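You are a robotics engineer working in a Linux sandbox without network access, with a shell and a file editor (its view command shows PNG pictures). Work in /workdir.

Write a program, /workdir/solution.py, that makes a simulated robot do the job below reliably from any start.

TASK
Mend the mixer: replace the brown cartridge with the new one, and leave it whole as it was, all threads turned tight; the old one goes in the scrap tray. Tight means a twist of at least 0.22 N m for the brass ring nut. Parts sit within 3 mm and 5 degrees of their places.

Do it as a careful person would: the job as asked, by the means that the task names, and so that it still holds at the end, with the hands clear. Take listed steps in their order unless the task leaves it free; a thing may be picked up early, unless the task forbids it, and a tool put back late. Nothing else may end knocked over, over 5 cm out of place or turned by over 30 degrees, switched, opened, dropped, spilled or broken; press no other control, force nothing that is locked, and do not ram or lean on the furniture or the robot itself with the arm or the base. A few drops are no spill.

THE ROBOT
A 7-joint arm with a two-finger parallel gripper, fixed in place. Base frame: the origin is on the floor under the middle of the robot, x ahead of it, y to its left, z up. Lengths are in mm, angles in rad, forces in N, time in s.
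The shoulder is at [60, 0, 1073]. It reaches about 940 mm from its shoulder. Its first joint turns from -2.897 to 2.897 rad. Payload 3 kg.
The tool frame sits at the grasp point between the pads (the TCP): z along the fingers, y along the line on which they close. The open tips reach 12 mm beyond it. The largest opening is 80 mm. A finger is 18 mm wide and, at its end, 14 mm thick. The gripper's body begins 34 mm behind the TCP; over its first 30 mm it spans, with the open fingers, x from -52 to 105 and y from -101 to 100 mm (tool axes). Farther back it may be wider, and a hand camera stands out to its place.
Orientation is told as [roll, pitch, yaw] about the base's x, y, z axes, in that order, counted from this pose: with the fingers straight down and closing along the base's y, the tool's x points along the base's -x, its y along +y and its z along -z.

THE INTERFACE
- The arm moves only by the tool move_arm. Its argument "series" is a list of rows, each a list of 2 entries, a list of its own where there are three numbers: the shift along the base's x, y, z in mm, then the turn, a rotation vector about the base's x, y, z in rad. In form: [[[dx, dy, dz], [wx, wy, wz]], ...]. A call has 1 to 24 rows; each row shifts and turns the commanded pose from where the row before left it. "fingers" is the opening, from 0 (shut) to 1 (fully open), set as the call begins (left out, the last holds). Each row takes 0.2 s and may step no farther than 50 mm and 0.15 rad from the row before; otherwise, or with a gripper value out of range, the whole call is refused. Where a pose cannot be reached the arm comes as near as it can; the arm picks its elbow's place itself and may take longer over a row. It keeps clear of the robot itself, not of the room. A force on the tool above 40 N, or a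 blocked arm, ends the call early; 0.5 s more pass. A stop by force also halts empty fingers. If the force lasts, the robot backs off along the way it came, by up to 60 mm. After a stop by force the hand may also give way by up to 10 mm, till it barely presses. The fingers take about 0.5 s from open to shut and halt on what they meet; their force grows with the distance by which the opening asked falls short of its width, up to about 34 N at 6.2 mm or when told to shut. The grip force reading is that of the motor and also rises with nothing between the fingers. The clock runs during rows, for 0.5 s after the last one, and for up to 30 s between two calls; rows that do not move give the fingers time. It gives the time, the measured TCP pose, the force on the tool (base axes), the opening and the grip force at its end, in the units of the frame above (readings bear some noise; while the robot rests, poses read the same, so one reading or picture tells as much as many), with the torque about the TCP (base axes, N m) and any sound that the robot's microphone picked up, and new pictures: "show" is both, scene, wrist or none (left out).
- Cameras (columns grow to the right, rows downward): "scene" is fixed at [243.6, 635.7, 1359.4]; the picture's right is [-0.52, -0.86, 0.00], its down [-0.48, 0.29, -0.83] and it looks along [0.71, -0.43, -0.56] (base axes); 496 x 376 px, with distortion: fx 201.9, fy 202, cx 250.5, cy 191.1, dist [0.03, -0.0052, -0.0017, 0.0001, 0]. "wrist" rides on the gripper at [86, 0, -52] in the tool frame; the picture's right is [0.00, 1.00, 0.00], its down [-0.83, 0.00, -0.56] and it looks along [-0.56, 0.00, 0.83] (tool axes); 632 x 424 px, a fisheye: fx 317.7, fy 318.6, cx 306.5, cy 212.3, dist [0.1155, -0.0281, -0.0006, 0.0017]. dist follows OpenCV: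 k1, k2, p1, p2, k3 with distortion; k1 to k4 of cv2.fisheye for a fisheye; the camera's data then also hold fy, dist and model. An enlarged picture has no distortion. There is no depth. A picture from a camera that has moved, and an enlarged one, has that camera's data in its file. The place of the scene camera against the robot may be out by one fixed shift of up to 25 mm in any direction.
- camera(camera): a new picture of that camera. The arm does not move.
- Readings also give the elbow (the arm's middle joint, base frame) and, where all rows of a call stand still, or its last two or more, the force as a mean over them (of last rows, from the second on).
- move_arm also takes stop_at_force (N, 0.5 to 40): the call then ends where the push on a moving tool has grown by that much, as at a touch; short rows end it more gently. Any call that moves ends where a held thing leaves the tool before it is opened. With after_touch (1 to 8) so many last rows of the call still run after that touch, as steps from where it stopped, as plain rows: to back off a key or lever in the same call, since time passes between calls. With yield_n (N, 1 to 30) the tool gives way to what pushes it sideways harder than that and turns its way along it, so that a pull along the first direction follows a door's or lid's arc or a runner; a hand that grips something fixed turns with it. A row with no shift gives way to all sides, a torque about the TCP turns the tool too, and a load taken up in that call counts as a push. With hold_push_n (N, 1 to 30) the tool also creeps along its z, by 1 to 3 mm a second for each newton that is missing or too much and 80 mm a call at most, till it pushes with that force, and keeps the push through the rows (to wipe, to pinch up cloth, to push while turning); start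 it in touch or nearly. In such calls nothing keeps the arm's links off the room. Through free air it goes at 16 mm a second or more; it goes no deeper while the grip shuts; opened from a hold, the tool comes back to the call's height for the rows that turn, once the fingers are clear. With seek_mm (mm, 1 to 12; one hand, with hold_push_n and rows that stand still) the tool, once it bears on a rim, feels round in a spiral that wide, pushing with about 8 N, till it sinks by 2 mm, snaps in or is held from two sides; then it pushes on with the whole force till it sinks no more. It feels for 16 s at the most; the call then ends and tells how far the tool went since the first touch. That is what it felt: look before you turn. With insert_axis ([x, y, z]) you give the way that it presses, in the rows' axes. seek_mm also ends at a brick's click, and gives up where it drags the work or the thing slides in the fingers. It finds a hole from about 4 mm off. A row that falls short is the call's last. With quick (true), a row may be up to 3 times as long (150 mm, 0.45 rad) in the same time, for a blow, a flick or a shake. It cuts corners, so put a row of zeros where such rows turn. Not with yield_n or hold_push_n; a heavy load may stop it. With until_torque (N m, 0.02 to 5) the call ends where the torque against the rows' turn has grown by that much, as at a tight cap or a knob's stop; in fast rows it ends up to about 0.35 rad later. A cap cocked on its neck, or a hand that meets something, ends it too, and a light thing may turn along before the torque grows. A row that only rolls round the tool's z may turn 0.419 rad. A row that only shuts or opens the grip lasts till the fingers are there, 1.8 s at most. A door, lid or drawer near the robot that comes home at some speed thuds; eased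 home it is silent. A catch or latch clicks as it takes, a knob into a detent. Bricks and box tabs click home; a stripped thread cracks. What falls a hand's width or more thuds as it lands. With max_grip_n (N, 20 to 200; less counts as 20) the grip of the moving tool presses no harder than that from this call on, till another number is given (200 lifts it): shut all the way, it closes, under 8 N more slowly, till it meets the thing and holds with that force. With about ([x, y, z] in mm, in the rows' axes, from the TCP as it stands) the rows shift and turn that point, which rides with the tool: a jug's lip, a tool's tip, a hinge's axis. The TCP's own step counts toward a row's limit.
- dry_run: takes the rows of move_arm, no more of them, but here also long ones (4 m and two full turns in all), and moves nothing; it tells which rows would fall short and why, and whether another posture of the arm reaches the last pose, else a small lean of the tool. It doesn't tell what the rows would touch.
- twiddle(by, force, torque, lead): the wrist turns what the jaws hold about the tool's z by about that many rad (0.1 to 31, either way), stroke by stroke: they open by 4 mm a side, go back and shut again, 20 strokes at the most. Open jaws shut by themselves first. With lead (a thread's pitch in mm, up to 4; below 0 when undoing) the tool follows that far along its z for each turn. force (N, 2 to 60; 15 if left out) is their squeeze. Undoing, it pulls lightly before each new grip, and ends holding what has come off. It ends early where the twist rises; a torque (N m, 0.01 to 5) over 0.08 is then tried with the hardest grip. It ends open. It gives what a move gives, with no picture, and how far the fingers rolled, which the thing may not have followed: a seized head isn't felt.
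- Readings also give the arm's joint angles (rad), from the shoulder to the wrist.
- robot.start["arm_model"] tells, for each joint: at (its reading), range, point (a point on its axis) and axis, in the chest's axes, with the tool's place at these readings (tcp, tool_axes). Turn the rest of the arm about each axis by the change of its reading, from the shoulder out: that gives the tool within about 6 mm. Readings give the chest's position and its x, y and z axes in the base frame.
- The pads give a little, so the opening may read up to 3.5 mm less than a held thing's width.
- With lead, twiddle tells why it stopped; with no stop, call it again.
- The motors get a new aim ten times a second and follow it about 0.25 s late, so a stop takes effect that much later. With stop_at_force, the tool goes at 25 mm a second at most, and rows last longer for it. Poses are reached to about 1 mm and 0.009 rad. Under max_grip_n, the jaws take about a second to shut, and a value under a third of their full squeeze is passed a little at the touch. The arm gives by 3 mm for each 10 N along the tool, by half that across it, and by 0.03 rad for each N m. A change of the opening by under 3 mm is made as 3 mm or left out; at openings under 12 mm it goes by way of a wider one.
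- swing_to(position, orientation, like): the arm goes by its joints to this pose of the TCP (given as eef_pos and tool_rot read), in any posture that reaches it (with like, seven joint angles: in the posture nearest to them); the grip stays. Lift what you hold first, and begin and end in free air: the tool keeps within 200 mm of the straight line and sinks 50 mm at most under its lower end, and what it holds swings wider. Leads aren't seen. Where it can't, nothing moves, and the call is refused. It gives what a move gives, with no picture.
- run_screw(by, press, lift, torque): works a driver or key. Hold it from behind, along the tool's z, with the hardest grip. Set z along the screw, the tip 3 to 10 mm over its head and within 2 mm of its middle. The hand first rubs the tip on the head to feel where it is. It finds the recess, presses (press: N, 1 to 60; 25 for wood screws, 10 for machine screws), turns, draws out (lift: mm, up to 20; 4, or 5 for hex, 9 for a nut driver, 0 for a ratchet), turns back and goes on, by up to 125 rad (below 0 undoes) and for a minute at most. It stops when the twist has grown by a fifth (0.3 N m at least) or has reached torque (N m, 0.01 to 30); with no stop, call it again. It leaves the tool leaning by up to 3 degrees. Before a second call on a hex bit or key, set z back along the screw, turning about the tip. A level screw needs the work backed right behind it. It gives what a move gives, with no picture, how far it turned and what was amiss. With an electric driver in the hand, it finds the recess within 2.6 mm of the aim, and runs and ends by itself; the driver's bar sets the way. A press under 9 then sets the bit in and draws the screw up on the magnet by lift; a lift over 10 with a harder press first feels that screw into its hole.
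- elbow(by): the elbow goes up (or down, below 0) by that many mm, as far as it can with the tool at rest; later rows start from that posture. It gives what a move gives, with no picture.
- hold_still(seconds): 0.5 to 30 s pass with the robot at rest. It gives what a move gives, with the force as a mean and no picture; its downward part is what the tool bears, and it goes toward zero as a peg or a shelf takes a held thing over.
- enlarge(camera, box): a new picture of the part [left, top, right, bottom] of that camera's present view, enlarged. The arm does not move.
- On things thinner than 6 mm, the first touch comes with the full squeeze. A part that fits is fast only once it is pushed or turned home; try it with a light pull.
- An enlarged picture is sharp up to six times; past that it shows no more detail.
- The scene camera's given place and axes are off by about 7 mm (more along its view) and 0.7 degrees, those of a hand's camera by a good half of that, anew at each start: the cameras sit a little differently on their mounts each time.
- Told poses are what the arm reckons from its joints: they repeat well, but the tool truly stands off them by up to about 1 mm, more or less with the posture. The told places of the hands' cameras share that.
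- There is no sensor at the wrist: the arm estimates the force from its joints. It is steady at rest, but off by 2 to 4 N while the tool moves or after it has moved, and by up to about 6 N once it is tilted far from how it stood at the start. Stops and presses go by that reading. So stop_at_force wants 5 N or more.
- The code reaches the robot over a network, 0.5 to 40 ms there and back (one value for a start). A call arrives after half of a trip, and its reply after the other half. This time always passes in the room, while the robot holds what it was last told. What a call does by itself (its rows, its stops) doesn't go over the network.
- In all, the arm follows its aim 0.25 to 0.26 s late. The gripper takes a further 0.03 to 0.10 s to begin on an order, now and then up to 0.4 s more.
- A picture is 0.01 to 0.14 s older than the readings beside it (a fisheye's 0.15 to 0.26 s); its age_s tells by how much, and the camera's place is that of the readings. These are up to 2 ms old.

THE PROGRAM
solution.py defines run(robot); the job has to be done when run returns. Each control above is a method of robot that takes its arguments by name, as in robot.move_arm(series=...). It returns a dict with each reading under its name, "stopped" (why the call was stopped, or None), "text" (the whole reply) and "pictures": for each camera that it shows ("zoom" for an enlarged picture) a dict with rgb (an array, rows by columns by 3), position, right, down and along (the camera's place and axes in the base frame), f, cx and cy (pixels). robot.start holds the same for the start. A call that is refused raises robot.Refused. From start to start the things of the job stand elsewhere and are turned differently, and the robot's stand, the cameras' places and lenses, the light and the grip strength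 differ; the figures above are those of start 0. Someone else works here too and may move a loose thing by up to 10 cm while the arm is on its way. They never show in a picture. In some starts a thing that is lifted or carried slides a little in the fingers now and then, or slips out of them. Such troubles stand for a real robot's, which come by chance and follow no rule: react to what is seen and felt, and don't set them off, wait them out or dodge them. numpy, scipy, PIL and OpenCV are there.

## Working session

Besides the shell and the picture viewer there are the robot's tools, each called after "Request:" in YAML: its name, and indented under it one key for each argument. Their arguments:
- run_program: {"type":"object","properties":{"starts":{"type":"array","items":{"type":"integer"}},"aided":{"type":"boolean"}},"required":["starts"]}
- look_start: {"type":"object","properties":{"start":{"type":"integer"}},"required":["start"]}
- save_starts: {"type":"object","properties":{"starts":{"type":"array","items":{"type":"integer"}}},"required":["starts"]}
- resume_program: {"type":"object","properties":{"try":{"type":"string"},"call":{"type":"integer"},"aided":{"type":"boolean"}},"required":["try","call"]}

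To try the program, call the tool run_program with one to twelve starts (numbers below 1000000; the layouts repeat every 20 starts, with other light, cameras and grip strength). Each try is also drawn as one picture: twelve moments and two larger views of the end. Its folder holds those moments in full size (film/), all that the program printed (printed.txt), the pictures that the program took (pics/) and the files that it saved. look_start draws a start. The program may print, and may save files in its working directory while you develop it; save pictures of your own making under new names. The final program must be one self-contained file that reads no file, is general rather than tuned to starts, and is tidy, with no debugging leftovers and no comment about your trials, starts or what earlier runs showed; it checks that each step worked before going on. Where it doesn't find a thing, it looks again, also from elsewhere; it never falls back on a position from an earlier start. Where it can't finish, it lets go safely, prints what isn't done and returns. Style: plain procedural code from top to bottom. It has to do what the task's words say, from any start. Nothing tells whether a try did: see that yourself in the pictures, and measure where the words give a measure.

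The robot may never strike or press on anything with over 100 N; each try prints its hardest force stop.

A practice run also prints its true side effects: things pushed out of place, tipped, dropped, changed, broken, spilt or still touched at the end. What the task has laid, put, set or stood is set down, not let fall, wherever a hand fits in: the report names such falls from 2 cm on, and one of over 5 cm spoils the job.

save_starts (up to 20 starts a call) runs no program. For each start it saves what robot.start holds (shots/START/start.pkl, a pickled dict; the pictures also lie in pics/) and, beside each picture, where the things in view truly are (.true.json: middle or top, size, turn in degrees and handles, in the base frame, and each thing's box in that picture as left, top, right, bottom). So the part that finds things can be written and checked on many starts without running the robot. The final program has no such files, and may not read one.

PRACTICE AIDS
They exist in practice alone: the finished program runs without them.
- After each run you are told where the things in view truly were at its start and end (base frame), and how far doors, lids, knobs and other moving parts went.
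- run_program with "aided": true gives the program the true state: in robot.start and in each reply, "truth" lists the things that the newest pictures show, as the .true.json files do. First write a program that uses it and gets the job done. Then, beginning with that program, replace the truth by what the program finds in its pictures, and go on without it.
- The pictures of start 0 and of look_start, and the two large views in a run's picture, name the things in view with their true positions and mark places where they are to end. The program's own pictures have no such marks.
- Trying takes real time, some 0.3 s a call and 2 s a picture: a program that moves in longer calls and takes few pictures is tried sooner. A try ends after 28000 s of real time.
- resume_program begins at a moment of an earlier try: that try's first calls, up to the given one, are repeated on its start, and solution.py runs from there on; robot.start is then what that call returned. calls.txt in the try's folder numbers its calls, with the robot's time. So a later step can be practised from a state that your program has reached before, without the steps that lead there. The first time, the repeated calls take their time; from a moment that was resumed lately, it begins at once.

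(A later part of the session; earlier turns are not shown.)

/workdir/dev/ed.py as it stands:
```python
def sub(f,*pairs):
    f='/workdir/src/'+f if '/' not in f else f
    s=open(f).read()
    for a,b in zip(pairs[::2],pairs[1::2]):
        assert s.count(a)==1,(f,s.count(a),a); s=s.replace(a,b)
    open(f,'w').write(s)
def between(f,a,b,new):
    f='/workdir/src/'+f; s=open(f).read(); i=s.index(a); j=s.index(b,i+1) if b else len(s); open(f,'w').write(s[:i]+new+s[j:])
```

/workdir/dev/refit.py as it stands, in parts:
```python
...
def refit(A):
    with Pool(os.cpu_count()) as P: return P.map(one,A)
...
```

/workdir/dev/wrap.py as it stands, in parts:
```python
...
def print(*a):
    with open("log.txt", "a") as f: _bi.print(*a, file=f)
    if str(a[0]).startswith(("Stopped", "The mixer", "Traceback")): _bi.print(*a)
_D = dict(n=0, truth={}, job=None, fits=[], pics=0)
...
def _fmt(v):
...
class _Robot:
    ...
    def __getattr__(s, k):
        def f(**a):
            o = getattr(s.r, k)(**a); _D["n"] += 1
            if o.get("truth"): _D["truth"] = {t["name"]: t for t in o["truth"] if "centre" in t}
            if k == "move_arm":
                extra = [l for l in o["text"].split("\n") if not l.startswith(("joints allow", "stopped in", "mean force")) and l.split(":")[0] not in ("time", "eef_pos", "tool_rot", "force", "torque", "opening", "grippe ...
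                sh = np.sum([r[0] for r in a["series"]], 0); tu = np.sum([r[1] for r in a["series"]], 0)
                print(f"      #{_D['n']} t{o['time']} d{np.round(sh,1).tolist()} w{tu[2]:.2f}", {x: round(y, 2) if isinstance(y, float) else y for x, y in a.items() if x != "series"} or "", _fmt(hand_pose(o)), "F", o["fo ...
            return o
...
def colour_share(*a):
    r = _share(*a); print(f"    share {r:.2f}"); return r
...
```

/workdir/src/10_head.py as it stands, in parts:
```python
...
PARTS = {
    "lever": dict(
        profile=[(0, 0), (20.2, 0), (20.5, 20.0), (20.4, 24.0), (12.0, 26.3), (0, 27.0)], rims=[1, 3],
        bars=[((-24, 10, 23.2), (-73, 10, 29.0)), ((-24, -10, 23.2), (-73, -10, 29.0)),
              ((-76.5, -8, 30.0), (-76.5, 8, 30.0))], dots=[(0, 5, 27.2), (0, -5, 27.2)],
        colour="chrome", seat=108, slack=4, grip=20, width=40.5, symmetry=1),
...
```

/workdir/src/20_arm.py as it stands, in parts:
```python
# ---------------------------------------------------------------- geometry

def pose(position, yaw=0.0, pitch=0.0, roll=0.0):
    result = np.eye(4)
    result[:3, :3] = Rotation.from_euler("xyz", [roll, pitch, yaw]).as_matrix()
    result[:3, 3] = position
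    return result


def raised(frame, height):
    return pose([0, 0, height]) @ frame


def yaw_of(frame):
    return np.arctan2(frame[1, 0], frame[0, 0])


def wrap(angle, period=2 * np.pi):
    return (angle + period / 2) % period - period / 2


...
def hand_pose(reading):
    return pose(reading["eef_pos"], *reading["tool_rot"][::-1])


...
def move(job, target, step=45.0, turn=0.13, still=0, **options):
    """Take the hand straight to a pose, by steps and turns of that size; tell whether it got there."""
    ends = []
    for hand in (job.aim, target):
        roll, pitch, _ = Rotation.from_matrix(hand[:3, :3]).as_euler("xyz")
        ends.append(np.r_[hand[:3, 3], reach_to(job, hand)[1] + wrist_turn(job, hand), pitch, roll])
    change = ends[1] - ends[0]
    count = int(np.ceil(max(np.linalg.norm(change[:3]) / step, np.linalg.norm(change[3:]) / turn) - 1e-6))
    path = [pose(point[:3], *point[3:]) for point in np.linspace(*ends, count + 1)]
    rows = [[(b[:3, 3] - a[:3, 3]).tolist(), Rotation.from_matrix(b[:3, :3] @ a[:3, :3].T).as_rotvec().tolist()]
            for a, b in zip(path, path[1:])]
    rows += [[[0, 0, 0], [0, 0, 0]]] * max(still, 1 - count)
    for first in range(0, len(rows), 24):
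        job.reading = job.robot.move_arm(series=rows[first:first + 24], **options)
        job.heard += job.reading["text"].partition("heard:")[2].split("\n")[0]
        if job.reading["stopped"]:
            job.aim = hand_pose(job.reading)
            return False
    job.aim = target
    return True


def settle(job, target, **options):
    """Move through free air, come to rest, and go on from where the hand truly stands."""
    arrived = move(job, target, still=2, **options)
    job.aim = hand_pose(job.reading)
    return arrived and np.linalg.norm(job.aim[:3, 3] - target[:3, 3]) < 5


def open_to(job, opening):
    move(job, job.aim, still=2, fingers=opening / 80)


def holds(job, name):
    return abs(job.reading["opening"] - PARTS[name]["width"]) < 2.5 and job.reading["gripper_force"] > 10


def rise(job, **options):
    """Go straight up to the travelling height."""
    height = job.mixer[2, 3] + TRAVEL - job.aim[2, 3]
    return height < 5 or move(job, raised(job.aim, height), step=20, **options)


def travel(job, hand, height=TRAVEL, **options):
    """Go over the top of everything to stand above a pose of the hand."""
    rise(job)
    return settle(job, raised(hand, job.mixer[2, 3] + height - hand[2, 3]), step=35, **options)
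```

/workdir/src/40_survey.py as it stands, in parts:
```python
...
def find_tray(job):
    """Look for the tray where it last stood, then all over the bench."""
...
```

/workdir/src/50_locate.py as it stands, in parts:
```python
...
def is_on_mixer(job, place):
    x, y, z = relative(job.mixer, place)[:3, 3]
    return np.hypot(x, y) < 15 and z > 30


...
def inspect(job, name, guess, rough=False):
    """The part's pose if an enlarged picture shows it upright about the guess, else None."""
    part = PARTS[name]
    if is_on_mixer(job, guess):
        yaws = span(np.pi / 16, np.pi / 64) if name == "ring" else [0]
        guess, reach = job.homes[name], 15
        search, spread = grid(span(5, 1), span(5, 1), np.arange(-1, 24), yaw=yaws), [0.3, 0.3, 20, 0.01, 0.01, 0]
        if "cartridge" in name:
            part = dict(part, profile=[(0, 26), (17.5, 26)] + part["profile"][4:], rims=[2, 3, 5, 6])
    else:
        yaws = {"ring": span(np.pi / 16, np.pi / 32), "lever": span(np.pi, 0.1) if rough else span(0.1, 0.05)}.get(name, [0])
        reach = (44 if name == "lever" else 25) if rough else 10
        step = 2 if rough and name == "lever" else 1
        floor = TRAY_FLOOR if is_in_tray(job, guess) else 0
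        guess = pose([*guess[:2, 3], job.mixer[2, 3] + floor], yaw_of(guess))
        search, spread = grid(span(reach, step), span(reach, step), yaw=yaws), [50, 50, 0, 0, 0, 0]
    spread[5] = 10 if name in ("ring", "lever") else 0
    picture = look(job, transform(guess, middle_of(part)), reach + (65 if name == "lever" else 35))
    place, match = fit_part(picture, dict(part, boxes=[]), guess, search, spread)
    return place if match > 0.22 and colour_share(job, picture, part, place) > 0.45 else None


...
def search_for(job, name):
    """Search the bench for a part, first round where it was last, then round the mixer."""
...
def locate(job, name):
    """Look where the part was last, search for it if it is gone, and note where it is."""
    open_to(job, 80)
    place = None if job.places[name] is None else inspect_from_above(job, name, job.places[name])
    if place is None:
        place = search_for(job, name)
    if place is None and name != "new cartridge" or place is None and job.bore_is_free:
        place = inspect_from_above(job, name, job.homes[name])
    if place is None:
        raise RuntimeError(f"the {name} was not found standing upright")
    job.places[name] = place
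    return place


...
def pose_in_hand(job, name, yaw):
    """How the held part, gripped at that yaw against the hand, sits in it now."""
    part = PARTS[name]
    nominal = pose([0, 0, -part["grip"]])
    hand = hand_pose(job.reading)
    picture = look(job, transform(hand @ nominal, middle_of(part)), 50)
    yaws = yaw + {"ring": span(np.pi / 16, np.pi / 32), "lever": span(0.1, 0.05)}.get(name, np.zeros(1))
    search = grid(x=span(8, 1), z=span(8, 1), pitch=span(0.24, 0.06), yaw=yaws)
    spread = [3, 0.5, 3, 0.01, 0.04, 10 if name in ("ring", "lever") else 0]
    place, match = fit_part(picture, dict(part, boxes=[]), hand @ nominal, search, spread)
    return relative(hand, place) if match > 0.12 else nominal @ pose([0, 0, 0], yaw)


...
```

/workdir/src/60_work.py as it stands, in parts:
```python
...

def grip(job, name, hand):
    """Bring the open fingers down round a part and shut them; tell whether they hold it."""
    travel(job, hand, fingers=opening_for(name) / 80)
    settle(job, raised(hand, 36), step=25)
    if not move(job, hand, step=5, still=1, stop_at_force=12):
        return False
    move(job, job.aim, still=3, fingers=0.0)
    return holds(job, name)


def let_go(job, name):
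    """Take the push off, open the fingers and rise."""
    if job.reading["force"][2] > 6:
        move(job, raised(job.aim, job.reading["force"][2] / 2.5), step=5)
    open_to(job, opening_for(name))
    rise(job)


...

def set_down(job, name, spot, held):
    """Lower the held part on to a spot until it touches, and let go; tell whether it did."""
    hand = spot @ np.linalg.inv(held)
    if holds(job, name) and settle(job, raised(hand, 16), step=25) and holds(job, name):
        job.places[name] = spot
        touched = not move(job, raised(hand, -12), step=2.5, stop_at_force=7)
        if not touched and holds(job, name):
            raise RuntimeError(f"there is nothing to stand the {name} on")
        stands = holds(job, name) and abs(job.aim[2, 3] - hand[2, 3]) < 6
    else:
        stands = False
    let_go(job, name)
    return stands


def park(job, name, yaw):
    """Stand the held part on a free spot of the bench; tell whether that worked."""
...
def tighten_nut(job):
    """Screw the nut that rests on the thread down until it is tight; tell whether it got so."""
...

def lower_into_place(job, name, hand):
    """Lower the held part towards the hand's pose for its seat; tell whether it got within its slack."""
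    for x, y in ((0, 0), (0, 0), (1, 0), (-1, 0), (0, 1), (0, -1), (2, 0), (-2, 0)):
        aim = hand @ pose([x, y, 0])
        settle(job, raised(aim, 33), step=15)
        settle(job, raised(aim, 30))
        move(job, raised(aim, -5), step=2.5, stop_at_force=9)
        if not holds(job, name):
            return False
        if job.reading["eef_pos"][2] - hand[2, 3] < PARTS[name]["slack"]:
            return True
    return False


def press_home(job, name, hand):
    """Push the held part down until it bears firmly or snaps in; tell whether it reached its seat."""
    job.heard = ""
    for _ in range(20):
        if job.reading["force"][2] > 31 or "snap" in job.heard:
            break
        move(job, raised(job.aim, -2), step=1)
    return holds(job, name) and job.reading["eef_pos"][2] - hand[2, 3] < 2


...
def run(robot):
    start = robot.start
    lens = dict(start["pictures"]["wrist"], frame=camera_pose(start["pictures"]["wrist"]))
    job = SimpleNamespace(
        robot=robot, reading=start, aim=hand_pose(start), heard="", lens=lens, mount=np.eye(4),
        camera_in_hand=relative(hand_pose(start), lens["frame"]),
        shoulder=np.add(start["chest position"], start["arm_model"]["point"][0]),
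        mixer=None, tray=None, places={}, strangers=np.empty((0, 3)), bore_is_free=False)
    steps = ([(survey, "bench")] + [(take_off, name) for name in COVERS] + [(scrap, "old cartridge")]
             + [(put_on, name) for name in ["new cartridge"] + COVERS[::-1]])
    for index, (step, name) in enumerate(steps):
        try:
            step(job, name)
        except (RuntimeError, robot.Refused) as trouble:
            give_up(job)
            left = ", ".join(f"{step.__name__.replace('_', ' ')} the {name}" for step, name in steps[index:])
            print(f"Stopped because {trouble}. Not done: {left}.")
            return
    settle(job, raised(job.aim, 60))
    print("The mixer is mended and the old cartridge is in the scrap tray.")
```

```bash
cd /workdir && python - <<'E'
exec(open('dev/ed.py').read())
sub('20_arm.py',
"""            job.aim = hand_pose(job.reading)
            return False
    job.aim = target""","""            job.aim = hand_pose(job.reading)
            if "left the tool" in job.reading["stopped"]:
                job.slipped_at = job.aim
            return False
    job.aim = target""")
sub('50_locate.py',
"""    return place if match > 0.22 and colour_share(job, picture, part, place) > 0.45 else None""",
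"""    if match < 0.36 or place[2, 3] < guess[2, 3] - 3 or colour_share(job, picture, part, place) < 0.45:
        return None
    return place""",
"""    open_to(job, 80)
    place = None if""","""    open_to(job, 80)
    if job.slipped_at is not None:
        below = pose([*job.slipped_at[:2, 3], job.mixer[2, 3]], yaw_of(job.slipped_at))
        job.places[name] = job.homes[name] if is_on_mixer(job, job.slipped_at) else below
        job.slipped_at = None
    place = None if""",
"if match > 0.12 else","if match > 0.25 else")
sub('60_work.py',
"""    move(job, job.aim, still=3, fingers=0.0)
    return holds(job, name)""","""    return shut_on(job, name)""",
"""    move(job, job.aim, still=3, fingers=0.0)
    return holds(job, "nut")""","""    return shut_on(job, "nut")""",
"""def grip(job, name, hand):""","""def shut_on(job, name):
    move(job, job.aim, still=5, fingers=0.0, max_grip_n=100)
    return holds(job, name)


def grip(job, name, hand):""",
"mixer=None, tray=None,","mixer=None, tray=None, slipped_at=None,",
"""                set_down(job, name, spot, held)
""","""                set_down(job, name, spot, held)
                job.tray = find_tray(job)
""")
between('60_work.py','def lower_into_place','def press_home','''def lower_into_place(job, name, yaw):
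    """Lower the held part on to its seat, a little aside if it catches; return the hand's height for the seat, or None."""
    home = job.homes[name]
    for x, y in ((0, 0), (0, 0), (1, 0), (-1, 0), (0, 1), (0, -1), (2, 0), (-2, 0)):
        travel(job, home @ pose([0, 0, 0], -yaw))
        if not holds(job, name):
            return None
        job.places[name] = home
        hand = home @ np.linalg.inv(pose_in_hand(job, name, yaw)) @ pose([x, y, 0])
        if settle(job, raised(hand, 33), step=15) and settle(job, raised(hand, 30)):
            move(job, raised(hand, -5), step=2.5, stop_at_force=9)
        if not holds(job, name):
            return None
        if job.reading["eef_pos"][2] - hand[2, 3] < PARTS[name]["slack"]:
            return hand[2, 3]
    return None


''')
between('60_work.py','def press_home','# ------','''def press_home(job, name, height):
    """Push the held part down until it snaps in or bears firmly; tell whether it reached its seat."""
    for _ in range(20):
        if "snap" in job.heard or job.reading["force"][2] > 31:
            break
        move(job, raised(job.aim, -2), step=1)
    return holds(job, name) and ("snap" in job.heard or job.reading["eef_pos"][2] - height < 2)


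def install(job, name, yaw):
    """Bring the held part to the mixer and make it fast there; tell whether it felt right."""
    job.heard = ""
    height = lower_into_place(job, name, yaw)
    if height is None:
        if rise(job) and holds(job, name):
            park(job, name, yaw)
        return False
    seated = tighten_nut(job) if name == "nut" else name == "ring" or press_home(job, name, height)
    let_go(job, name)
    return seated


''')
sub('/workdir/dev/wrap.py','("joints allow", "stopped in", "mean force")','("joints allow", "stopped in", "mean force", "stops so far")',
'''                print(f"      #{_D['n']} t''','''                if o["stopped"] and "as much as was asked" not in o["stopped"] and "torque" not in o["stopped"][:60]: print("  EVENT", _D["n"], o["stopped"][:70], _fmt(hand_pose(o)))
                print(f"      #{_D['n']} t''')
E
dev/build.sh dev
```

```text
1104 solution.py
```

Request:
run_program:
  starts: [20,21,22,23,24,25,26,27]
  aided: true

```text
start 20: the program ran to its end; ended at 399 s after 240 calls; force stops 0; side effects: none; picture: runs/022_start20/film.png
truly, at the start (base frame, mm): cartridge middle [514.0, 381.0, 774.0], turned -85.0 degrees; chrome dome middle [655.0, 373.0, 830.0], turned -45.0 degrees; chrome lever middle [636.0, 353.0, 864.0], turned -45.0 degrees; scrap tray top [665.0, 218.0, 744.0], turned -16.0 degrees; scrap tray middle [665.0, 218.0, 753.0], turned -16.0 degrees
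truly, at the end (base frame, mm): cartridge middle [657.0, 374.0, 832.0], turned -45.0 degrees; red limit ring middle [302.0, 557.0, 745.0], turned -45.0 degrees; chrome dome middle [402.0, 599.0, 756.0], turned -45.0 degrees; chrome lever middle [467.0, 523.0, 756.0], turned -44.0 degrees; brown cartridge middle [665.0, 219.0, 778.0], turned -42.0 degrees; scrap tray top [665.0, 218.0, 744.0], turned -16.0 degrees; scrap tray middle [665.0, 218.0, 753.0], turned -16.0 degrees; tap leaflet middle [718.0, 629.0, 873.0], turned -43.0 degrees
Stopped because the nut was not found standing upright. Not done: put on the nut, put on the ring, put on the dome, put on the lever.

start 21: the program ran to its end; ended at 590 s after 325 calls; force stops 0; side effects: none; picture: runs/022_start21/film.png
truly, at the start (base frame, mm): cartridge middle [436.0, 408.0, 774.0], turned -100.0 degrees; chrome dome middle [585.0, 444.0, 830.0], turned -45.0 degrees; chrome lever middle [565.0, 424.0, 864.0], turned -45.0 degrees; scrap tray top [609.0, 277.0, 744.0], turned -11.0 degrees
truly, at the end (base frame, mm): chrome dome middle [585.0, 444.0, 830.0], turned -45.0 degrees; chrome lever middle [565.0, 424.0, 864.0], turned -45.0 degrees; brown cartridge middle [610.0, 278.0, 778.0], turned -63.0 degrees; scrap tray top [609.0, 277.0, 744.0], turned -11.0 degrees; tap leaflet middle [661.0, 633.0, 873.0], turned -32.0 degrees; scrap tray middle [609.0, 277.0, 753.0], turned -11.0 degrees
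The mixer is mended and the old cartridge is in the scrap tray.

start 22: the program ran to its end; ended at 604 s after 318 calls; force stops 0; side effects: none; picture: runs/022_start22/film.png
truly, at the start (base frame, mm): cartridge middle [326.0, 290.0, 774.0], turned 60.0 degrees; chrome dome middle [479.0, 267.0, 830.0], turned -45.0 degrees; chrome lever middle [459.0, 247.0, 864.0], turned -45.0 degrees; scrap tray top [503.0, 86.0, 744.0], turned -53.0 degrees
truly, at the end (base frame, mm): chrome dome middle [479.0, 267.0, 830.0], turned -45.0 degrees; chrome lever middle [458.0, 247.0, 864.0], turned -46.0 degrees; brown cartridge middle [505.0, 86.0, 778.0], turned -136.0 degrees; scrap tray top [503.0, 86.0, 744.0], turned -53.0 degrees; tap leaflet middle [637.0, 426.0, 873.0], turned -24.0 degrees; scrap tray middle [503.0, 86.0, 753.0], turned -53.0 degrees
The mixer is mended and the old cartridge is in the scrap tray.

start 23: the program ran to its end; ended at 618 s after 348 calls; force stops 0; side effects: none; picture: runs/022_start23/film.png
truly, at the start (base frame, mm): cartridge middle [379.0, 354.0, 774.0], turned 153.0 degrees; chrome dome middle [549.0, 338.0, 830.0], turned -45.0 degrees; chrome lever middle [530.0, 318.0, 864.0], turned -45.0 degrees; scrap tray top [701.0, 146.0, 744.0], turned -63.0 degrees
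truly, at the end (base frame, mm): chrome dome middle [549.0, 338.0, 830.0], turned -45.0 degrees; chrome lever middle [530.0, 318.0, 864.0], turned -45.0 degrees; brown cartridge middle [702.0, 145.0, 778.0], turned -77.0 degrees; scrap tray top [701.0, 146.0, 744.0], turned -63.0 degrees; tap leaflet middle [759.0, 475.0, 873.0], turned -41.0 degrees; scrap tray middle [701.0, 146.0, 753.0], turned -63.0 degrees
The mixer is mended and the old cartridge is in the scrap tray.

start 24: the program ran to its end; ended at 593 s after 327 calls; force stops 0; side effects: none; picture: runs/022_start24/film.png
truly, at the start (base frame, mm): cartridge middle [355.0, 514.0, 774.0], turned 137.0 degrees; chrome dome middle [549.0, 408.0, 830.0], turned -45.0 degrees; chrome lever middle [530.0, 388.0, 864.0], turned -45.0 degrees; scrap tray top [592.0, 220.0, 744.0], turned -59.0 degrees; scrap tray middle [592.0, 220.0, 753.0], turned -59.0 degrees
truly, at the end (base frame, mm): cartridge middle [551.0, 409.0, 832.0], turned -45.0 degrees; red limit ring middle [550.0, 408.0, 837.0], turned -45.0 degrees; brass ring nut middle [549.0, 408.0, 824.0], turned -91.0 degrees; chrome dome middle [411.0, 575.0, 755.0], turned 0.0 degrees; chrome lever middle [718.0, 116.0, 756.0], turned -47.0 degrees; brown cartridge middle [595.0, 220.0, 778.0], turned -68.0 degrees; scrap tray top [592.0, 220.0, 744.0], turned -59.0 degrees; tap leaflet middle [763.0, 459.0, 873.0], turned -54.0 degrees; scrap tray middle [592.0, 220.0, 753.0], turned -59.0 degrees
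Stopped because the dome was not found standing upright. Not done: put on the dome, put on the lever.

start 25: the program ran to its end; ended at 600 s after 332 calls; force stops 0; side effects: none; picture: runs/022_start25/film.png
truly, at the start (base frame, mm): cartridge middle [470.0, 498.0, 774.0], turned -85.0 degrees; chrome dome middle [620.0, 408.0, 830.0], turned -45.0 degrees; chrome lever middle [600.0, 388.0, 864.0], turned -45.0 degrees; scrap tray top [755.0, 310.0, 744.0], turned -75.0 degrees
truly, at the end (base frame, mm): chrome dome middle [620.0, 408.0, 830.0], turned -45.0 degrees; chrome lever middle [600.0, 388.0, 864.0], turned -46.0 degrees; brown cartridge middle [757.0, 310.0, 778.0], turned -66.0 degrees; scrap tray top [755.0, 310.0, 744.0], turned -75.0 degrees; scrap tray middle [755.0, 310.0, 753.0], turned -75.0 degrees; tap leaflet middle [737.0, 621.0, 873.0], turned -44.0 degrees
The mixer is mended and the old cartridge is in the scrap tray.

start 26: the program ran to its end; ended at 598 s after 323 calls; force stops 0; side effects: none; picture: runs/022_start26/film.png
truly, at the start (base frame, mm): cartridge middle [437.0, 560.0, 774.0], turned 28.0 degrees; chrome dome middle [549.0, 408.0, 830.0], turned -45.0 degrees; chrome lever middle [530.0, 388.0, 864.0], turned -45.0 degrees; scrap tray top [619.0, 257.0, 744.0], turned -24.0 degrees; scrap tray middle [619.0, 257.0, 753.0], turned -24.0 degrees
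truly, at the end (base frame, mm): chrome dome middle [549.0, 408.0, 830.0], turned -45.0 degrees; chrome lever middle [529.0, 388.0, 864.0], turned -46.0 degrees; brown cartridge middle [620.0, 259.0, 778.0], turned -65.0 degrees; scrap tray top [619.0, 257.0, 744.0], turned -24.0 degrees; scrap tray middle [619.0, 257.0, 753.0], turned -24.0 degrees; tap leaflet middle [698.0, 608.0, 873.0], turned -52.0 degrees
The mixer is mended and the old cartridge is in the scrap tray.

start 27: the program ran to its end; ended at 618 s after 350 calls; force stops 0; side effects: none; picture: runs/022_start27/film.png
truly, at the start (base frame, mm): cartridge middle [511.0, 275.0, 774.0], turned 14.0 degrees; chrome dome middle [655.0, 302.0, 830.0], turned -45.0 degrees; chrome lever middle [636.0, 282.0, 864.0], turned -45.0 degrees; scrap tray top [684.0, 165.0, 744.0], turned -80.0 degrees
truly, at the end (base frame, mm): chrome dome middle [655.0, 302.0, 830.0], turned -45.0 degrees; chrome lever middle [636.0, 282.0, 864.0], turned -45.0 degrees; brown cartridge middle [686.0, 166.0, 778.0], turned -47.0 degrees; scrap tray top [684.0, 165.0, 744.0], turned -80.0 degrees; scrap tray middle [684.0, 165.0, 753.0], turned -80.0 degrees; tap leaflet middle [875.0, 482.0, 873.0], turned -32.0 degrees
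The mixer is mended and the old cartridge is in the scrap tray.
```

```bash
cd /workdir; grep -H EVENT runs/022*/log.txt | cut -c1-200; grep -v "^      #" runs/022_start20/log.txt | cut -c1-190 | sed -n '/put_on nut/,$p' | head -30;  grep -v "^      #" runs/022_start24/log.txt | cut -c1-190 | sed -n '/put_on dome/,$p' | head -40
```

```text
runs/022_start20/log.txt:  EVENT 115 stopped in row 3: the held thing left the tool; the commanded pose is  <[-61.7, 461.3, 103.3] [0.1, -0.1, 0.0]>
runs/022_start20/log.txt:  EVENT 159 stopped in row 5: the held thing left the tool; the commanded pose is  <[-95.8, 107.2, 165.5] [0.1, 0.0, 53.2]>
runs/022_start20/log.txt:  EVENT 210 stopped in row 5: the held thing left the tool; the commanded pose is  <[-144.1, 459.4, 124.2] [0.1, 0.1, 11.1]>
runs/022_start24/log.txt:  EVENT 51 stopped in row 1: the held thing left the tool; the commanded pose is  <[-18.6, 361.0, 44.6] [0.2, -0.3, 0.1]>
runs/022_start24/log.txt:  EVENT 292 stopped in row 7: the held thing left the tool; the commanded pose is  <[-9.5, 188.5, 164.8] [0.3, 0.1, -0.0]>
===== put_on nut
    fit p204 nut <[-144.0, 459.0, 0.0] [0.0, 0.0, -0.0]> match 0.84
    share 0.72
  inspect(nut, <[-144.1, 459.0, 0.0] [0.0, 0.0, -0.0]>) -> <[-144.0, 459.0, 0.0] [0.0, 0.0, -0.0]> TRUE [-143.7, 459.0, -0.2] yaw -54 tilt 0 [#204 cpu 0.4]
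  locate(nut) -> <[-144.0, 459.0, 0.0] [0.0, 0.0, -0.0]> TRUE [-143.7, 459.0, -0.2] yaw -54 tilt 0 [#204 cpu 0.4]
  choose_grip(nut, <[-144.0, 459.0, 0.0] [0.0, 0.0, -0.0]>) -> <[-144.0, 459.0, 17.5] [0.0, 0.0, 11.3]> [#204 cpu 0.0]
  grip(nut, <[-144.0, 459.0, 17.5] [0.0, 0.0, 11.3]>) -> True [#208 cpu 0.0]
  EVENT 210 stopped in row 5: the held thing left the tool; the commanded pose is  <[-144.1, 459.4, 124.2] [0.1, 0.1, 11.1]>
  pick_up(nut) -> None [#212 cpu 0.0]
    fit p215 nut <[-146.7, 451.8, 0.0] [0.0, 0.0, 11.1]> match 0.00
  inspect(nut, <[-144.1, 459.4, 0.0] [0.0, 0.0, 11.1]>) -> None TRUE [-144.5, 536.1, -0.2] yaw -129 tilt 180 [#215 cpu 0.1]
  part_candidates(., nut) -> (<[-146.3, 537.0, 0.0] [0.0, 0.0, -0.0]>, <[72.1, -122.2, -0.0] [0.0, 0.0, -0.0]>) [#217 cpu 0.0]
    fit p218 nut <[-144.0, 536.1, 0.0] [0.0, 0.0, -0.0]> match 0.48
    share 0.39
  inspect(nut, <[-146.3, 537.0, 0.0] [0.0, 0.0, -0.0]>) -> None TRUE [-144.5, 536.1, -0.2] yaw -129 tilt 180 [#218 cpu 0.3]
    fit p219 nut <[89.9, -131.0, 0.0] [0.0, 0.0, -0.0]> match 0.27
  inspect(nut, <[72.1, -122.2, -0.0] [0.0, 0.0, -0.0]>) -> None TRUE [-144.5, 536.1, -0.2] yaw -129 tilt 180 [#219 cpu 0.3]
  part_candidates(., nut) -> (<[-146.0, 525.1, 0.0] [0.0, 0.0, -0.0]>, <[-144.0, 558.5, 0.0] [0.0, 0.0, -0.0]>, <[31.6, -29.7, -0.0] [0.0, 0.0, -0.0]>) [#221 cpu 0.0]
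    fit p222 nut <[-144.3, 536.1, 0.0] [0.0, 0.0, -0.0]> match 0.43
    share 0.40
  inspect(nut, <[-146.0, 525.1, 0.0] [0.0, 0.0, -0.0]>) -> None TRUE [-144.5, 536.1, -0.2] yaw -129 tilt 180 [#222 cpu 0.4]
    fit p223 nut <[-144.2, 536.7, 0.0] [0.0, 0.0, -0.0]> match 0.42
    share 0.39
  inspect(nut, <[-144.0, 558.5, 0.0] [0.0, 0.0, -0.0]>) -> None TRUE [-144.5, 536.1, -0.2] yaw -129 tilt 180 [#223 cpu 0.4]
    fit p224 nut <[50.1, -40.5, 0.0] [0.0, 0.0, -0.0]> match 0.30
  inspect(nut, <[31.6, -29.7, -0.0] [0.0, 0.0, -0.0]>) -> None TRUE [-144.5, 536.1, -0.2] yaw -129 tilt 180 [#224 cpu 0.3]
  part_candidates(., nut) -> (<[31.3, 28.1, 0.0] [0.0, 0.0, -0.0]>) [#226 cpu 0.0]
    fit p227 nut <[50.3, 41.2, 0.0] [0.0, 0.0, -0.0]> match 0.31
  inspect(nut, <[31.3, 28.1, 0.0] [0.0, 0.0, -0.0]>) -> None [#227 cpu 0.3]
  part_candidates(., nut) -> (<[-144.2, 537.3, 0.0] [0.0, 0.0, -0.0]>, <[37.1, -77.5, -0.0] [0.0, 0.0, -0.0]>) [#229 cpu 0.0]
===== put_on dome
    fit p285 dome <[-21.1, 399.3, 0.0] [0.0, 0.0, -0.0]> match 0.86
    share 1.00
  inspect(dome, <[-20.8, 399.6, 0.0] [0.0, 0.0, -0.0]>) -> <[-21.1, 399.3, 0.0] [0.0, 0.0, -0.0]> TRUE [-20.9, 399.8, 0.8] yaw 3 tilt 0 [#285 cpu 0.3]
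  locate(dome) -> <[-21.1, 399.3, 0.0] [0.0, 0.0, -0.0]> TRUE [-20.9, 399.8, 0.8] yaw 3 tilt 0 [#285 cpu 0.3]
  choose_grip(dome, <[-21.1, 399.3, 0.0] [0.0, 0.0, -0.0]>) -> <[-21.1, 399.3, 19.0] [0.0, 0.0, 0.0]> [#285 cpu 0.0]
  grip(dome, <[-21.1, 399.3, 19.0] [0.0, 0.0, 0.0]>) -> True [#289 cpu 0.0]
  pick_up(dome) -> 0.00 [#291 cpu 0.0]
  EVENT 292 stopped in row 7: the held thing left the tool; the commanded pose is  <[-9.5, 188.5, 164.8] [0.3, 0.1, -0.0]>
  lower_into_place(dome, 0.00) -> None [#292 cpu 0.0]
  install(dome, 0.00) -> False [#292 cpu 0.0]
    fit p295 dome <[-10.2, 181.0, 0.0] [0.0, 0.0, -0.0]> match 0.03
  inspect(dome, <[-9.5, 188.5, 0.0] [0.0, 0.0, -0.0]>) -> None TRUE [20.1, 215.9, 0.8] yaw 45 tilt 180 [#295 cpu 0.2]
  part_candidates(., dome) -> (<[30.9, 198.0, 0.0] [0.0, 0.0, -0.0]>, <[28.0, 233.2, 0.0] [0.0, 0.0, -0.0]>, <[51.1, 220.5, 0.0] [0.0, 0.0, -0.0]>) [#297 cpu 0.0]
    fit p298 dome <[26.3, 217.0, 0.0] [0.0, 0.0, -0.0]> match 0.29
  inspect(dome, <[30.9, 198.0, 0.0] [0.0, 0.0, -0.0]>) -> None TRUE [20.1, 215.9, 0.8] yaw 45 tilt 180 [#298 cpu 0.4]
    fit p299 dome <[26.5, 217.2, 0.0] [0.0, 0.0, -0.0]> match 0.29
  inspect(dome, <[28.0, 233.2, 0.0] [0.0, 0.0, -0.0]>) -> None TRUE [20.1, 215.9, 0.8] yaw 45 tilt 180 [#299 cpu 0.4]
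    fit p300 dome <[26.6, 217.0, 0.0] [0.0, 0.0, -0.0]> match 0.28
  inspect(dome, <[51.1, 220.5, 0.0] [0.0, 0.0, -0.0]>) -> None TRUE [20.1, 215.9, 0.8] yaw 45 tilt 180 [#300 cpu 0.3]
    fit p301 dome <[-220.7, 380.9, 0.0] [0.0, 0.0, -0.0]> match 0.04
  inspect(dome, <[-208.0, 388.0, 0.0] [0.0, 0.0, -0.0]>) -> None TRUE [20.1, 215.9, 0.8] yaw 45 tilt 180 [#301 cpu 0.3]
  part_candidates(., dome) -> (<[30.0, 197.4, 0.0] [0.0, 0.0, -0.0]>, <[40.5, 228.7, 0.0] [0.0, 0.0, -0.0]>, <[-206.5, 345.5, 0.0] [0.0, 0.0, -0.0]>) [#303 cpu 0.0]
    fit p304 dome <[26.4, 218.3, 0.0] [0.0, 0.0, -0.0]> match 0.32
  inspect(dome, <[30.0, 197.4, 0.0] [0.0, 0.0, -0.0]>) -> None TRUE [20.1, 215.9, 0.8] yaw 45 tilt 180 [#304 cpu 0.3]
    fit p305 dome <[26.4, 218.1, 0.0] [0.0, 0.0, -0.0]> match 0.31
  inspect(dome, <[40.5, 228.7, 0.0] [0.0, 0.0, -0.0]>) -> None TRUE [20.1, 215.9, 0.8] yaw 45 tilt 180 [#305 cpu 0.4]
    fit p306 dome <[-230.4, 339.4, 0.0] [0.0, 0.0, -0.0]> match 0.05
  inspect(dome, <[-206.5, 345.5, 0.0] [0.0, 0.0, -0.0]>) -> None TRUE [20.1, 215.9, 0.8] yaw 45 tilt 180 [#306 cpu 0.3]
    fit p307 dome <[-230.3, 399.3, 0.0] [0.0, 0.0, -0.0]> match 0.05
  inspect(dome, <[-207.1, 393.1, 0.0] [0.0, 0.0, -0.0]>) -> None TRUE [20.1, 215.9, 0.8] yaw 45 tilt 180 [#307 cpu 0.3]
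  part_candidates(., dome) -> (<[29.7, 234.7, 0.0] [0.0, 0.0, -0.0]>, <[-208.1, 192.0, 0.0] [0.0, 0.0, -0.0]>, <[-42.3, 18.7, -0.0] [0.0, 0.0, -0.0]>) [#309 cpu 0.0]
    fit p310 dome <[27.9, 230.1, 0.0] [0.0, 0.0, -0.0]> match 0.19
  inspect(dome, <[29.7, 234.7, 0.0] [0.0, 0.0, -0.0]>) -> None TRUE [20.1, 215.9, 0.8] yaw 45 tilt 180 [#310 cpu 0.3]
    fit p311 dome <[-231.2, 177.4, 0.0] [0.0, 0.0, -0.0]> match 0.05
  inspect(dome, <[-208.1, 192.0, 0.0] [0.0, 0.0, -0.0]>) -> None TRUE [20.1, 215.9, 0.8] yaw 45 tilt 180 [#311 cpu 0.3]
    fit p312 dome <[-16.2, 29.4, 0.0] [0.0, 0.0, -0.0]> match 0.09
  inspect(dome, <[-42.3, 18.7, -0.0] [0.0, 0.0, -0.0]>) -> None TRUE [20.1, 215.9, 0.8] yaw 45 tilt 180 [#312 cpu 0.3]
    fit p313 dome <[-13.0, -15.8, 0.0] [0.0, 0.0, -0.0]> match 0.10
  inspect(dome, <[-17.1, -23.2, 0.0] [0.0, 0.0, -0.0]>) -> None TRUE [20.1, 215.9, 0.8] yaw 45 tilt 180 [#313 cpu 0.3]
```

```bash
cd /workdir && cat > dev/slips.py <<'E'
import sys,glob,re
for f in sorted(sum((glob.glob(a+'/log.txt') for a in sys.argv[1:]),[])):
    L=open(f).read().split('\n'); step=''; out=[]
    for i,l in enumerate(L):
        if l.startswith('====='): step=l[6:]
        if 'EVENT' in l:
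            t=next((re.search(r'TRUE.*tilt \d+',m).group(0) for m in L[i:] if 'TRUE' in m and 'inspect' in m),'?')
            out.append(f"   {step} #{l.split()[1]} {'slip' if 'left the tool' in l else l[24:70]} at {l[l.index('<')+1:l.index(']')+1]} {t}")
    T='\n'.join(L); end=[l for l in L if l.startswith(('Stopped','The mixer','Traceback'))]
    print(f.split('/')[1],'OK' if end and end[0].startswith('The') else end and end[0][:70],'| searches',T.count('search_for('),'looks in hand',T.count('pose_in_hand('),'grips',T.count(' grip('))
    for o in out: print(o)
E
python dev/slips.py 'runs/022*'
```

```text
022_start20 Stopped because the nut was not found standing upright. Not done: put  | searches 2 looks in hand 6 grips 8
   take_off nut #115 slip at [-61.7, 461.3, 103.3] TRUE [-143.7, 459.0, -0.2] yaw -54 tilt 0
   put_on new cartridge #159 slip at [-95.8, 107.2, 165.5] TRUE [-96.0, 112.2, -0.2] yaw -44 tilt 0
   put_on nut #210 slip at [-144.1, 459.4, 124.2] TRUE [-144.5, 536.1, -0.2] yaw -129 tilt 180
022_start21 OK | searches 0 looks in hand 10 grips 10
022_start22 OK | searches 0 looks in hand 10 grips 10
022_start23 OK | searches 0 looks in hand 10 grips 10
022_start24 Stopped because the dome was not found standing upright. Not done: put | searches 2 looks in hand 9 grips 9
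   take_off dome #51 slip at [-18.6, 361.0, 44.6] TRUE [-20.9, 399.8, 0.8] yaw 3 tilt 0
   put_on dome #292 slip at [-9.5, 188.5, 164.8] TRUE [20.1, 215.9, 0.8] yaw 45 tilt 180
022_start25 OK | searches 0 looks in hand 10 grips 10
022_start26 OK | searches 0 looks in hand 10 grips 10
022_start27 OK | searches 0 looks in hand 12 grips 10
```

Request:
run_program:
  starts: [28,29,30,31,32,33,34,35,36,37,38,39]
  aided: true

```text
start 28: the program ran to its end; ended at 669 s after 365 calls; force stops 0; side effects: none; picture: runs/023_start28/film.png
truly, at the start (base frame, mm): cartridge middle [522.0, 395.0, 774.0], turned 125.0 degrees; chrome dome middle [655.0, 373.0, 830.0], turned -45.0 degrees; chrome lever middle [636.0, 353.0, 864.0], turned -45.0 degrees; scrap tray top [749.0, 248.0, 744.0], turned -58.0 degrees
truly, at the end (base frame, mm): chrome dome middle [655.0, 373.0, 830.0], turned -44.0 degrees; chrome lever middle [636.0, 353.0, 864.0], turned -45.0 degrees; brown cartridge middle [751.0, 249.0, 778.0], turned -70.0 degrees; scrap tray top [749.0, 248.0, 744.0], turned -58.0 degrees; scrap tray middle [749.0, 248.0, 753.0], turned -58.0 degrees; tap leaflet middle [881.0, 551.0, 873.0], turned -36.0 degrees
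The mixer is mended and the old cartridge is in the scrap tray.

start 29: the program ran to its end; ended at 646 s after 356 calls; force stops 0; side effects: none; picture: runs/023_start29/film.png
truly, at the start (base frame, mm): cartridge middle [498.0, 403.0, 774.0], turned -18.0 degrees; chrome dome middle [691.0, 267.0, 830.0], turned -45.0 degrees; chrome lever middle [671.0, 247.0, 864.0], turned -45.0 degrees; scrap tray top [793.0, 9.0, 744.0], turned -41.0 degrees
truly, at the end (base frame, mm): chrome dome middle [691.0, 267.0, 830.0], turned -22.0 degrees; chrome lever middle [671.0, 247.0, 864.0], turned -46.0 degrees; brown cartridge middle [794.0, 8.0, 778.0], turned -147.0 degrees; scrap tray top [793.0, 9.0, 744.0], turned -41.0 degrees; scrap tray middle [793.0, 9.0, 753.0], turned -41.0 degrees; tap leaflet middle [1009.0, 421.0, 873.0], turned -38.0 degrees
The mixer is mended and the old cartridge is in the scrap tray.

start 30: the program ran to its end; ended at 742 s after 438 calls; force stops 0; side effects: none; picture: runs/023_start30/film.png
truly, at the start (base frame, mm): cartridge middle [472.0, 125.0, 774.0], turned -96.0 degrees; chrome dome middle [627.0, -150.0, 830.0], turned -90.0 degrees; chrome lever middle [599.0, -150.0, 864.0], turned -90.0 degrees; scrap tray top [611.0, -376.0, 744.0], turned -85.0 degrees
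truly, at the end (base frame, mm): chrome dome middle [627.0, -150.0, 830.0], turned -90.0 degrees; chrome lever middle [599.0, -150.0, 864.0], turned -91.0 degrees; brown cartridge middle [611.0, -377.0, 778.0], turned -124.0 degrees; scrap tray top [611.0, -376.0, 744.0], turned -85.0 degrees; tap leaflet middle [873.0, -243.0, 873.0], turned -83.0 degrees; scrap tray middle [611.0, -376.0, 753.0], turned -85.0 degrees
The mixer is mended and the old cartridge is in the scrap tray.

start 31: the program ran to its end; ended at 623 s after 362 calls; force stops 0; side effects: none; picture: runs/023_start31/film.png
truly, at the start (base frame, mm): cartridge middle [291.0, 324.0, 774.0], turned -35.0 degrees; chrome dome middle [479.0, 337.0, 830.0], turned -45.0 degrees; chrome lever middle [459.0, 318.0, 864.0], turned -45.0 degrees; scrap tray top [558.0, 179.0, 744.0], turned -51.0 degrees; tap leaflet middle [574.0, 567.0, 873.0], turned -24.0 degrees
truly, at the end (base frame, mm): chrome dome middle [479.0, 337.0, 830.0], turned -45.0 degrees; chrome lever middle [459.0, 317.0, 864.0], turned -45.0 degrees; brown cartridge middle [560.0, 179.0, 778.0], turned -70.0 degrees; scrap tray top [558.0, 179.0, 744.0], turned -51.0 degrees; tap leaflet middle [574.0, 567.0, 873.0], turned -24.0 degrees; scrap tray middle [558.0, 179.0, 753.0], turned -51.0 degrees
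The mixer is mended and the old cartridge is in the scrap tray.

start 32: the program ran to its end; ended at 636 s after 344 calls; force stops 0; side effects: none; picture: runs/023_start32/film.png
truly, at the start (base frame, mm): cartridge middle [633.0, -64.0, 774.0], turned -168.0 degrees; chrome dome middle [677.0, -300.0, 830.0], turned -90.0 degrees; chrome lever middle [649.0, -300.0, 864.0], turned -90.0 degrees; scrap tray top [729.0, -514.0, 744.0], turned -110.0 degrees
truly, at the end (base frame, mm): chrome dome middle [677.0, -300.0, 830.0], turned -90.0 degrees; chrome lever middle [649.0, -300.0, 864.0], turned -91.0 degrees; brown cartridge middle [710.0, -499.0, 778.0], turned -124.0 degrees; scrap tray top [729.0, -514.0, 744.0], turned -110.0 degrees; scrap tray middle [729.0, -514.0, 753.0], turned -110.0 degrees; tap leaflet middle [963.0, -349.0, 873.0], turned -85.0 degrees
The mixer is mended and the old cartridge is in the scrap tray.

start 33: the program ran to its end; ended at 609 s after 334 calls; force stops 0; side effects: none; picture: runs/023_start33/film.png
truly, at the start (base frame, mm): cartridge middle [428.0, 503.0, 774.0], turned -136.0 degrees; chrome dome middle [549.0, 267.0, 830.0], turned -45.0 degrees; chrome lever middle [530.0, 247.0, 864.0], turned -45.0 degrees; scrap tray top [638.0, 95.0, 744.0], turned -74.0 degrees; scrap tray middle [638.0, 95.0, 753.0], turned -74.0 degrees
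truly, at the end (base frame, mm): chrome dome middle [549.0, 267.0, 830.0], turned -45.0 degrees; chrome lever middle [530.0, 247.0, 864.0], turned -44.0 degrees; brown cartridge middle [640.0, 96.0, 778.0], turned -52.0 degrees; scrap tray top [638.0, 95.0, 744.0], turned -74.0 degrees; scrap tray middle [638.0, 95.0, 753.0], turned -74.0 degrees; tap leaflet middle [812.0, 357.0, 873.0], turned -55.0 degrees
The mixer is mended and the old cartridge is in the scrap tray.

start 34: the program ran to its end; ended at 600 s after 337 calls; force stops 0; side effects: none; picture: runs/023_start34/film.png
truly, at the start (base frame, mm): cartridge middle [469.0, 107.0, 774.0], turned 127.0 degrees; chrome dome middle [514.0, 231.0, 830.0], turned -45.0 degrees; chrome lever middle [494.0, 211.0, 864.0], turned -45.0 degrees; scrap tray top [649.0, 123.0, 744.0], turned -43.0 degrees; tap leaflet middle [691.0, 417.0, 873.0], turned -26.0 degrees; scrap tray middle [649.0, 123.0, 753.0], turned -43.0 degrees
truly, at the end (base frame, mm): chrome dome middle [514.0, 231.0, 830.0], turned -45.0 degrees; chrome lever middle [494.0, 212.0, 864.0], turned -46.0 degrees; brown cartridge middle [653.0, 124.0, 778.0], turned -78.0 degrees; scrap tray top [649.0, 123.0, 744.0], turned -43.0 degrees; scrap tray middle [649.0, 123.0, 753.0], turned -43.0 degrees; tap leaflet middle [691.0, 417.0, 873.0], turned -26.0 degrees
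The mixer is mended and the old cartridge is in the scrap tray.

start 35: the program ran to its end; ended at 664 s after 389 calls; force stops 0; side effects: none; picture: runs/023_start35/film.png
truly, at the start (base frame, mm): cartridge middle [348.0, 468.0, 774.0], turned 98.0 degrees; chrome dome middle [300.0, 577.0, 830.0], turned 0.0 degrees; chrome lever middle [300.0, 549.0, 864.0], turned 0.0 degrees; scrap tray top [476.0, 584.0, 744.0], turned -9.0 degrees; scrap tray middle [476.0, 584.0, 753.0], turned -9.0 degrees
truly, at the end (base frame, mm): chrome dome middle [300.0, 577.0, 830.0], turned 0.0 degrees; chrome lever middle [300.0, 549.0, 864.0], turned 0.0 degrees; brown cartridge middle [476.0, 585.0, 778.0], turned -35.0 degrees; scrap tray top [476.0, 584.0, 744.0], turned -9.0 degrees; scrap tray middle [476.0, 584.0, 753.0], turned -9.0 degrees; tap leaflet middle [317.0, 909.0, 873.0], turned 7.0 degrees
The mixer is mended and the old cartridge is in the scrap tray.

start 36: the program ran to its end; ended at 662 s after 355 calls; force stops 0; side effects: none; picture: runs/023_start36/film.png
truly, at the start (base frame, mm): cartridge middle [564.0, 456.0, 774.0], turned 92.0 degrees; chrome dome middle [691.0, 338.0, 830.0], turned -45.0 degrees; chrome lever middle [671.0, 318.0, 864.0], turned -45.0 degrees; scrap tray top [801.0, 202.0, 744.0], turned -35.0 degrees
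truly, at the end (base frame, mm): chrome dome middle [691.0, 338.0, 830.0], turned -46.0 degrees; chrome lever middle [671.0, 318.0, 864.0], turned -45.0 degrees; brown cartridge middle [801.0, 203.0, 778.0], turned -75.0 degrees; scrap tray top [801.0, 202.0, 744.0], turned -35.0 degrees; tap leaflet middle [908.0, 453.0, 873.0], turned -31.0 degrees; scrap tray middle [801.0, 202.0, 753.0], turned -35.0 degrees
The mixer is mended and the old cartridge is in the scrap tray.

start 37: the program ran to its end; ended at 623 s after 353 calls; force stops 0; side effects: none; picture: runs/023_start37/film.png
truly, at the start (base frame, mm): cartridge middle [578.0, 429.0, 774.0], turned -22.0 degrees; chrome dome middle [655.0, 302.0, 830.0], turned -45.0 degrees; chrome lever middle [636.0, 282.0, 864.0], turned -45.0 degrees; scrap tray top [804.0, 160.0, 744.0], turned -58.0 degrees
truly, at the end (base frame, mm): chrome dome middle [655.0, 302.0, 830.0], turned -45.0 degrees; chrome lever middle [636.0, 282.0, 864.0], turned -44.0 degrees; brown cartridge middle [804.0, 159.0, 778.0], turned -78.0 degrees; scrap tray top [804.0, 160.0, 744.0], turned -58.0 degrees; tap leaflet middle [889.0, 351.0, 873.0], turned -49.0 degrees; scrap tray middle [804.0, 160.0, 753.0], turned -58.0 degrees
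The mixer is mended and the old cartridge is in the scrap tray.

start 38: the program ran to its end; ended at 605 s after 322 calls; force stops 0; side effects: none; picture: runs/023_start38/film.png
truly, at the start (base frame, mm): cartridge middle [455.0, 462.0, 774.0], turned -179.0 degrees; chrome dome middle [585.0, 373.0, 830.0], turned -45.0 degrees; chrome lever middle [565.0, 353.0, 864.0], turned -45.0 degrees; scrap tray top [749.0, 235.0, 744.0], turned -62.0 degrees; scrap tray middle [749.0, 235.0, 753.0], turned -62.0 degrees
truly, at the end (base frame, mm): chrome dome middle [585.0, 373.0, 830.0], turned -44.0 degrees; chrome lever middle [565.0, 353.0, 864.0], turned -45.0 degrees; brown cartridge middle [752.0, 237.0, 778.0], turned -71.0 degrees; scrap tray top [749.0, 235.0, 744.0], turned -62.0 degrees; scrap tray middle [749.0, 235.0, 753.0], turned -62.0 degrees; tap leaflet middle [747.0, 604.0, 873.0], turned -53.0 degrees
The mixer is mended and the old cartridge is in the scrap tray.

start 39: the program ran to its end; ended at 603 s after 325 calls; force stops 0; side effects: none; picture: runs/023_start39/film.png
truly, at the start (base frame, mm): cartridge middle [387.0, 262.0, 774.0], turned 140.0 degrees; chrome dome middle [514.0, 231.0, 830.0], turned -45.0 degrees; chrome lever middle [494.0, 212.0, 864.0], turned -45.0 degrees; scrap tray top [691.0, 144.0, 744.0], turned -51.0 degrees
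truly, at the end (base frame, mm): chrome dome middle [514.0, 231.0, 830.0], turned -45.0 degrees; chrome lever middle [494.0, 212.0, 864.0], turned -45.0 degrees; brown cartridge middle [693.0, 145.0, 778.0], turned -77.0 degrees; scrap tray top [691.0, 144.0, 744.0], turned -51.0 degrees; scrap tray middle [691.0, 144.0, 753.0], turned -51.0 degrees; tap leaflet middle [726.0, 458.0, 873.0], turned -61.0 degrees
The mixer is mended and the old cartridge is in the scrap tray.
```

```bash
cd /workdir; python dev/slips.py 'runs/023*'; mkdir -p dev/keep && cp -r src dev/keep/src_023
```

```text
023_start28 OK | searches 0 looks in hand 10 grips 10
023_start29 OK | searches 1 looks in hand 10 grips 11
023_start30 OK | searches 0 looks in hand 19 grips 11
023_start31 OK | searches 0 looks in hand 10 grips 10
023_start32 OK | searches 0 looks in hand 12 grips 10
023_start33 OK | searches 1 looks in hand 11 grips 10
   take_off ring #63 slip at [-59.8, -340.8, 164.7] TRUE [-31.8, -324.9, -0.5] yaw -1 tilt 0
023_start34 OK | searches 0 looks in hand 10 grips 10
023_start35 OK | searches 1 looks in hand 11 grips 11
023_start36 OK | searches 1 looks in hand 10 grips 12
   take_off nut #112 slip at [-3.9, 0.3, 164.8] TRUE [1.1, -0.4, 80.5] yaw 23 tilt 0
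023_start37 OK | searches 0 looks in hand 10 grips 10
023_start38 OK | searches 0 looks in hand 10 grips 10
023_start39 OK | searches 0 looks in hand 11 grips 10
```

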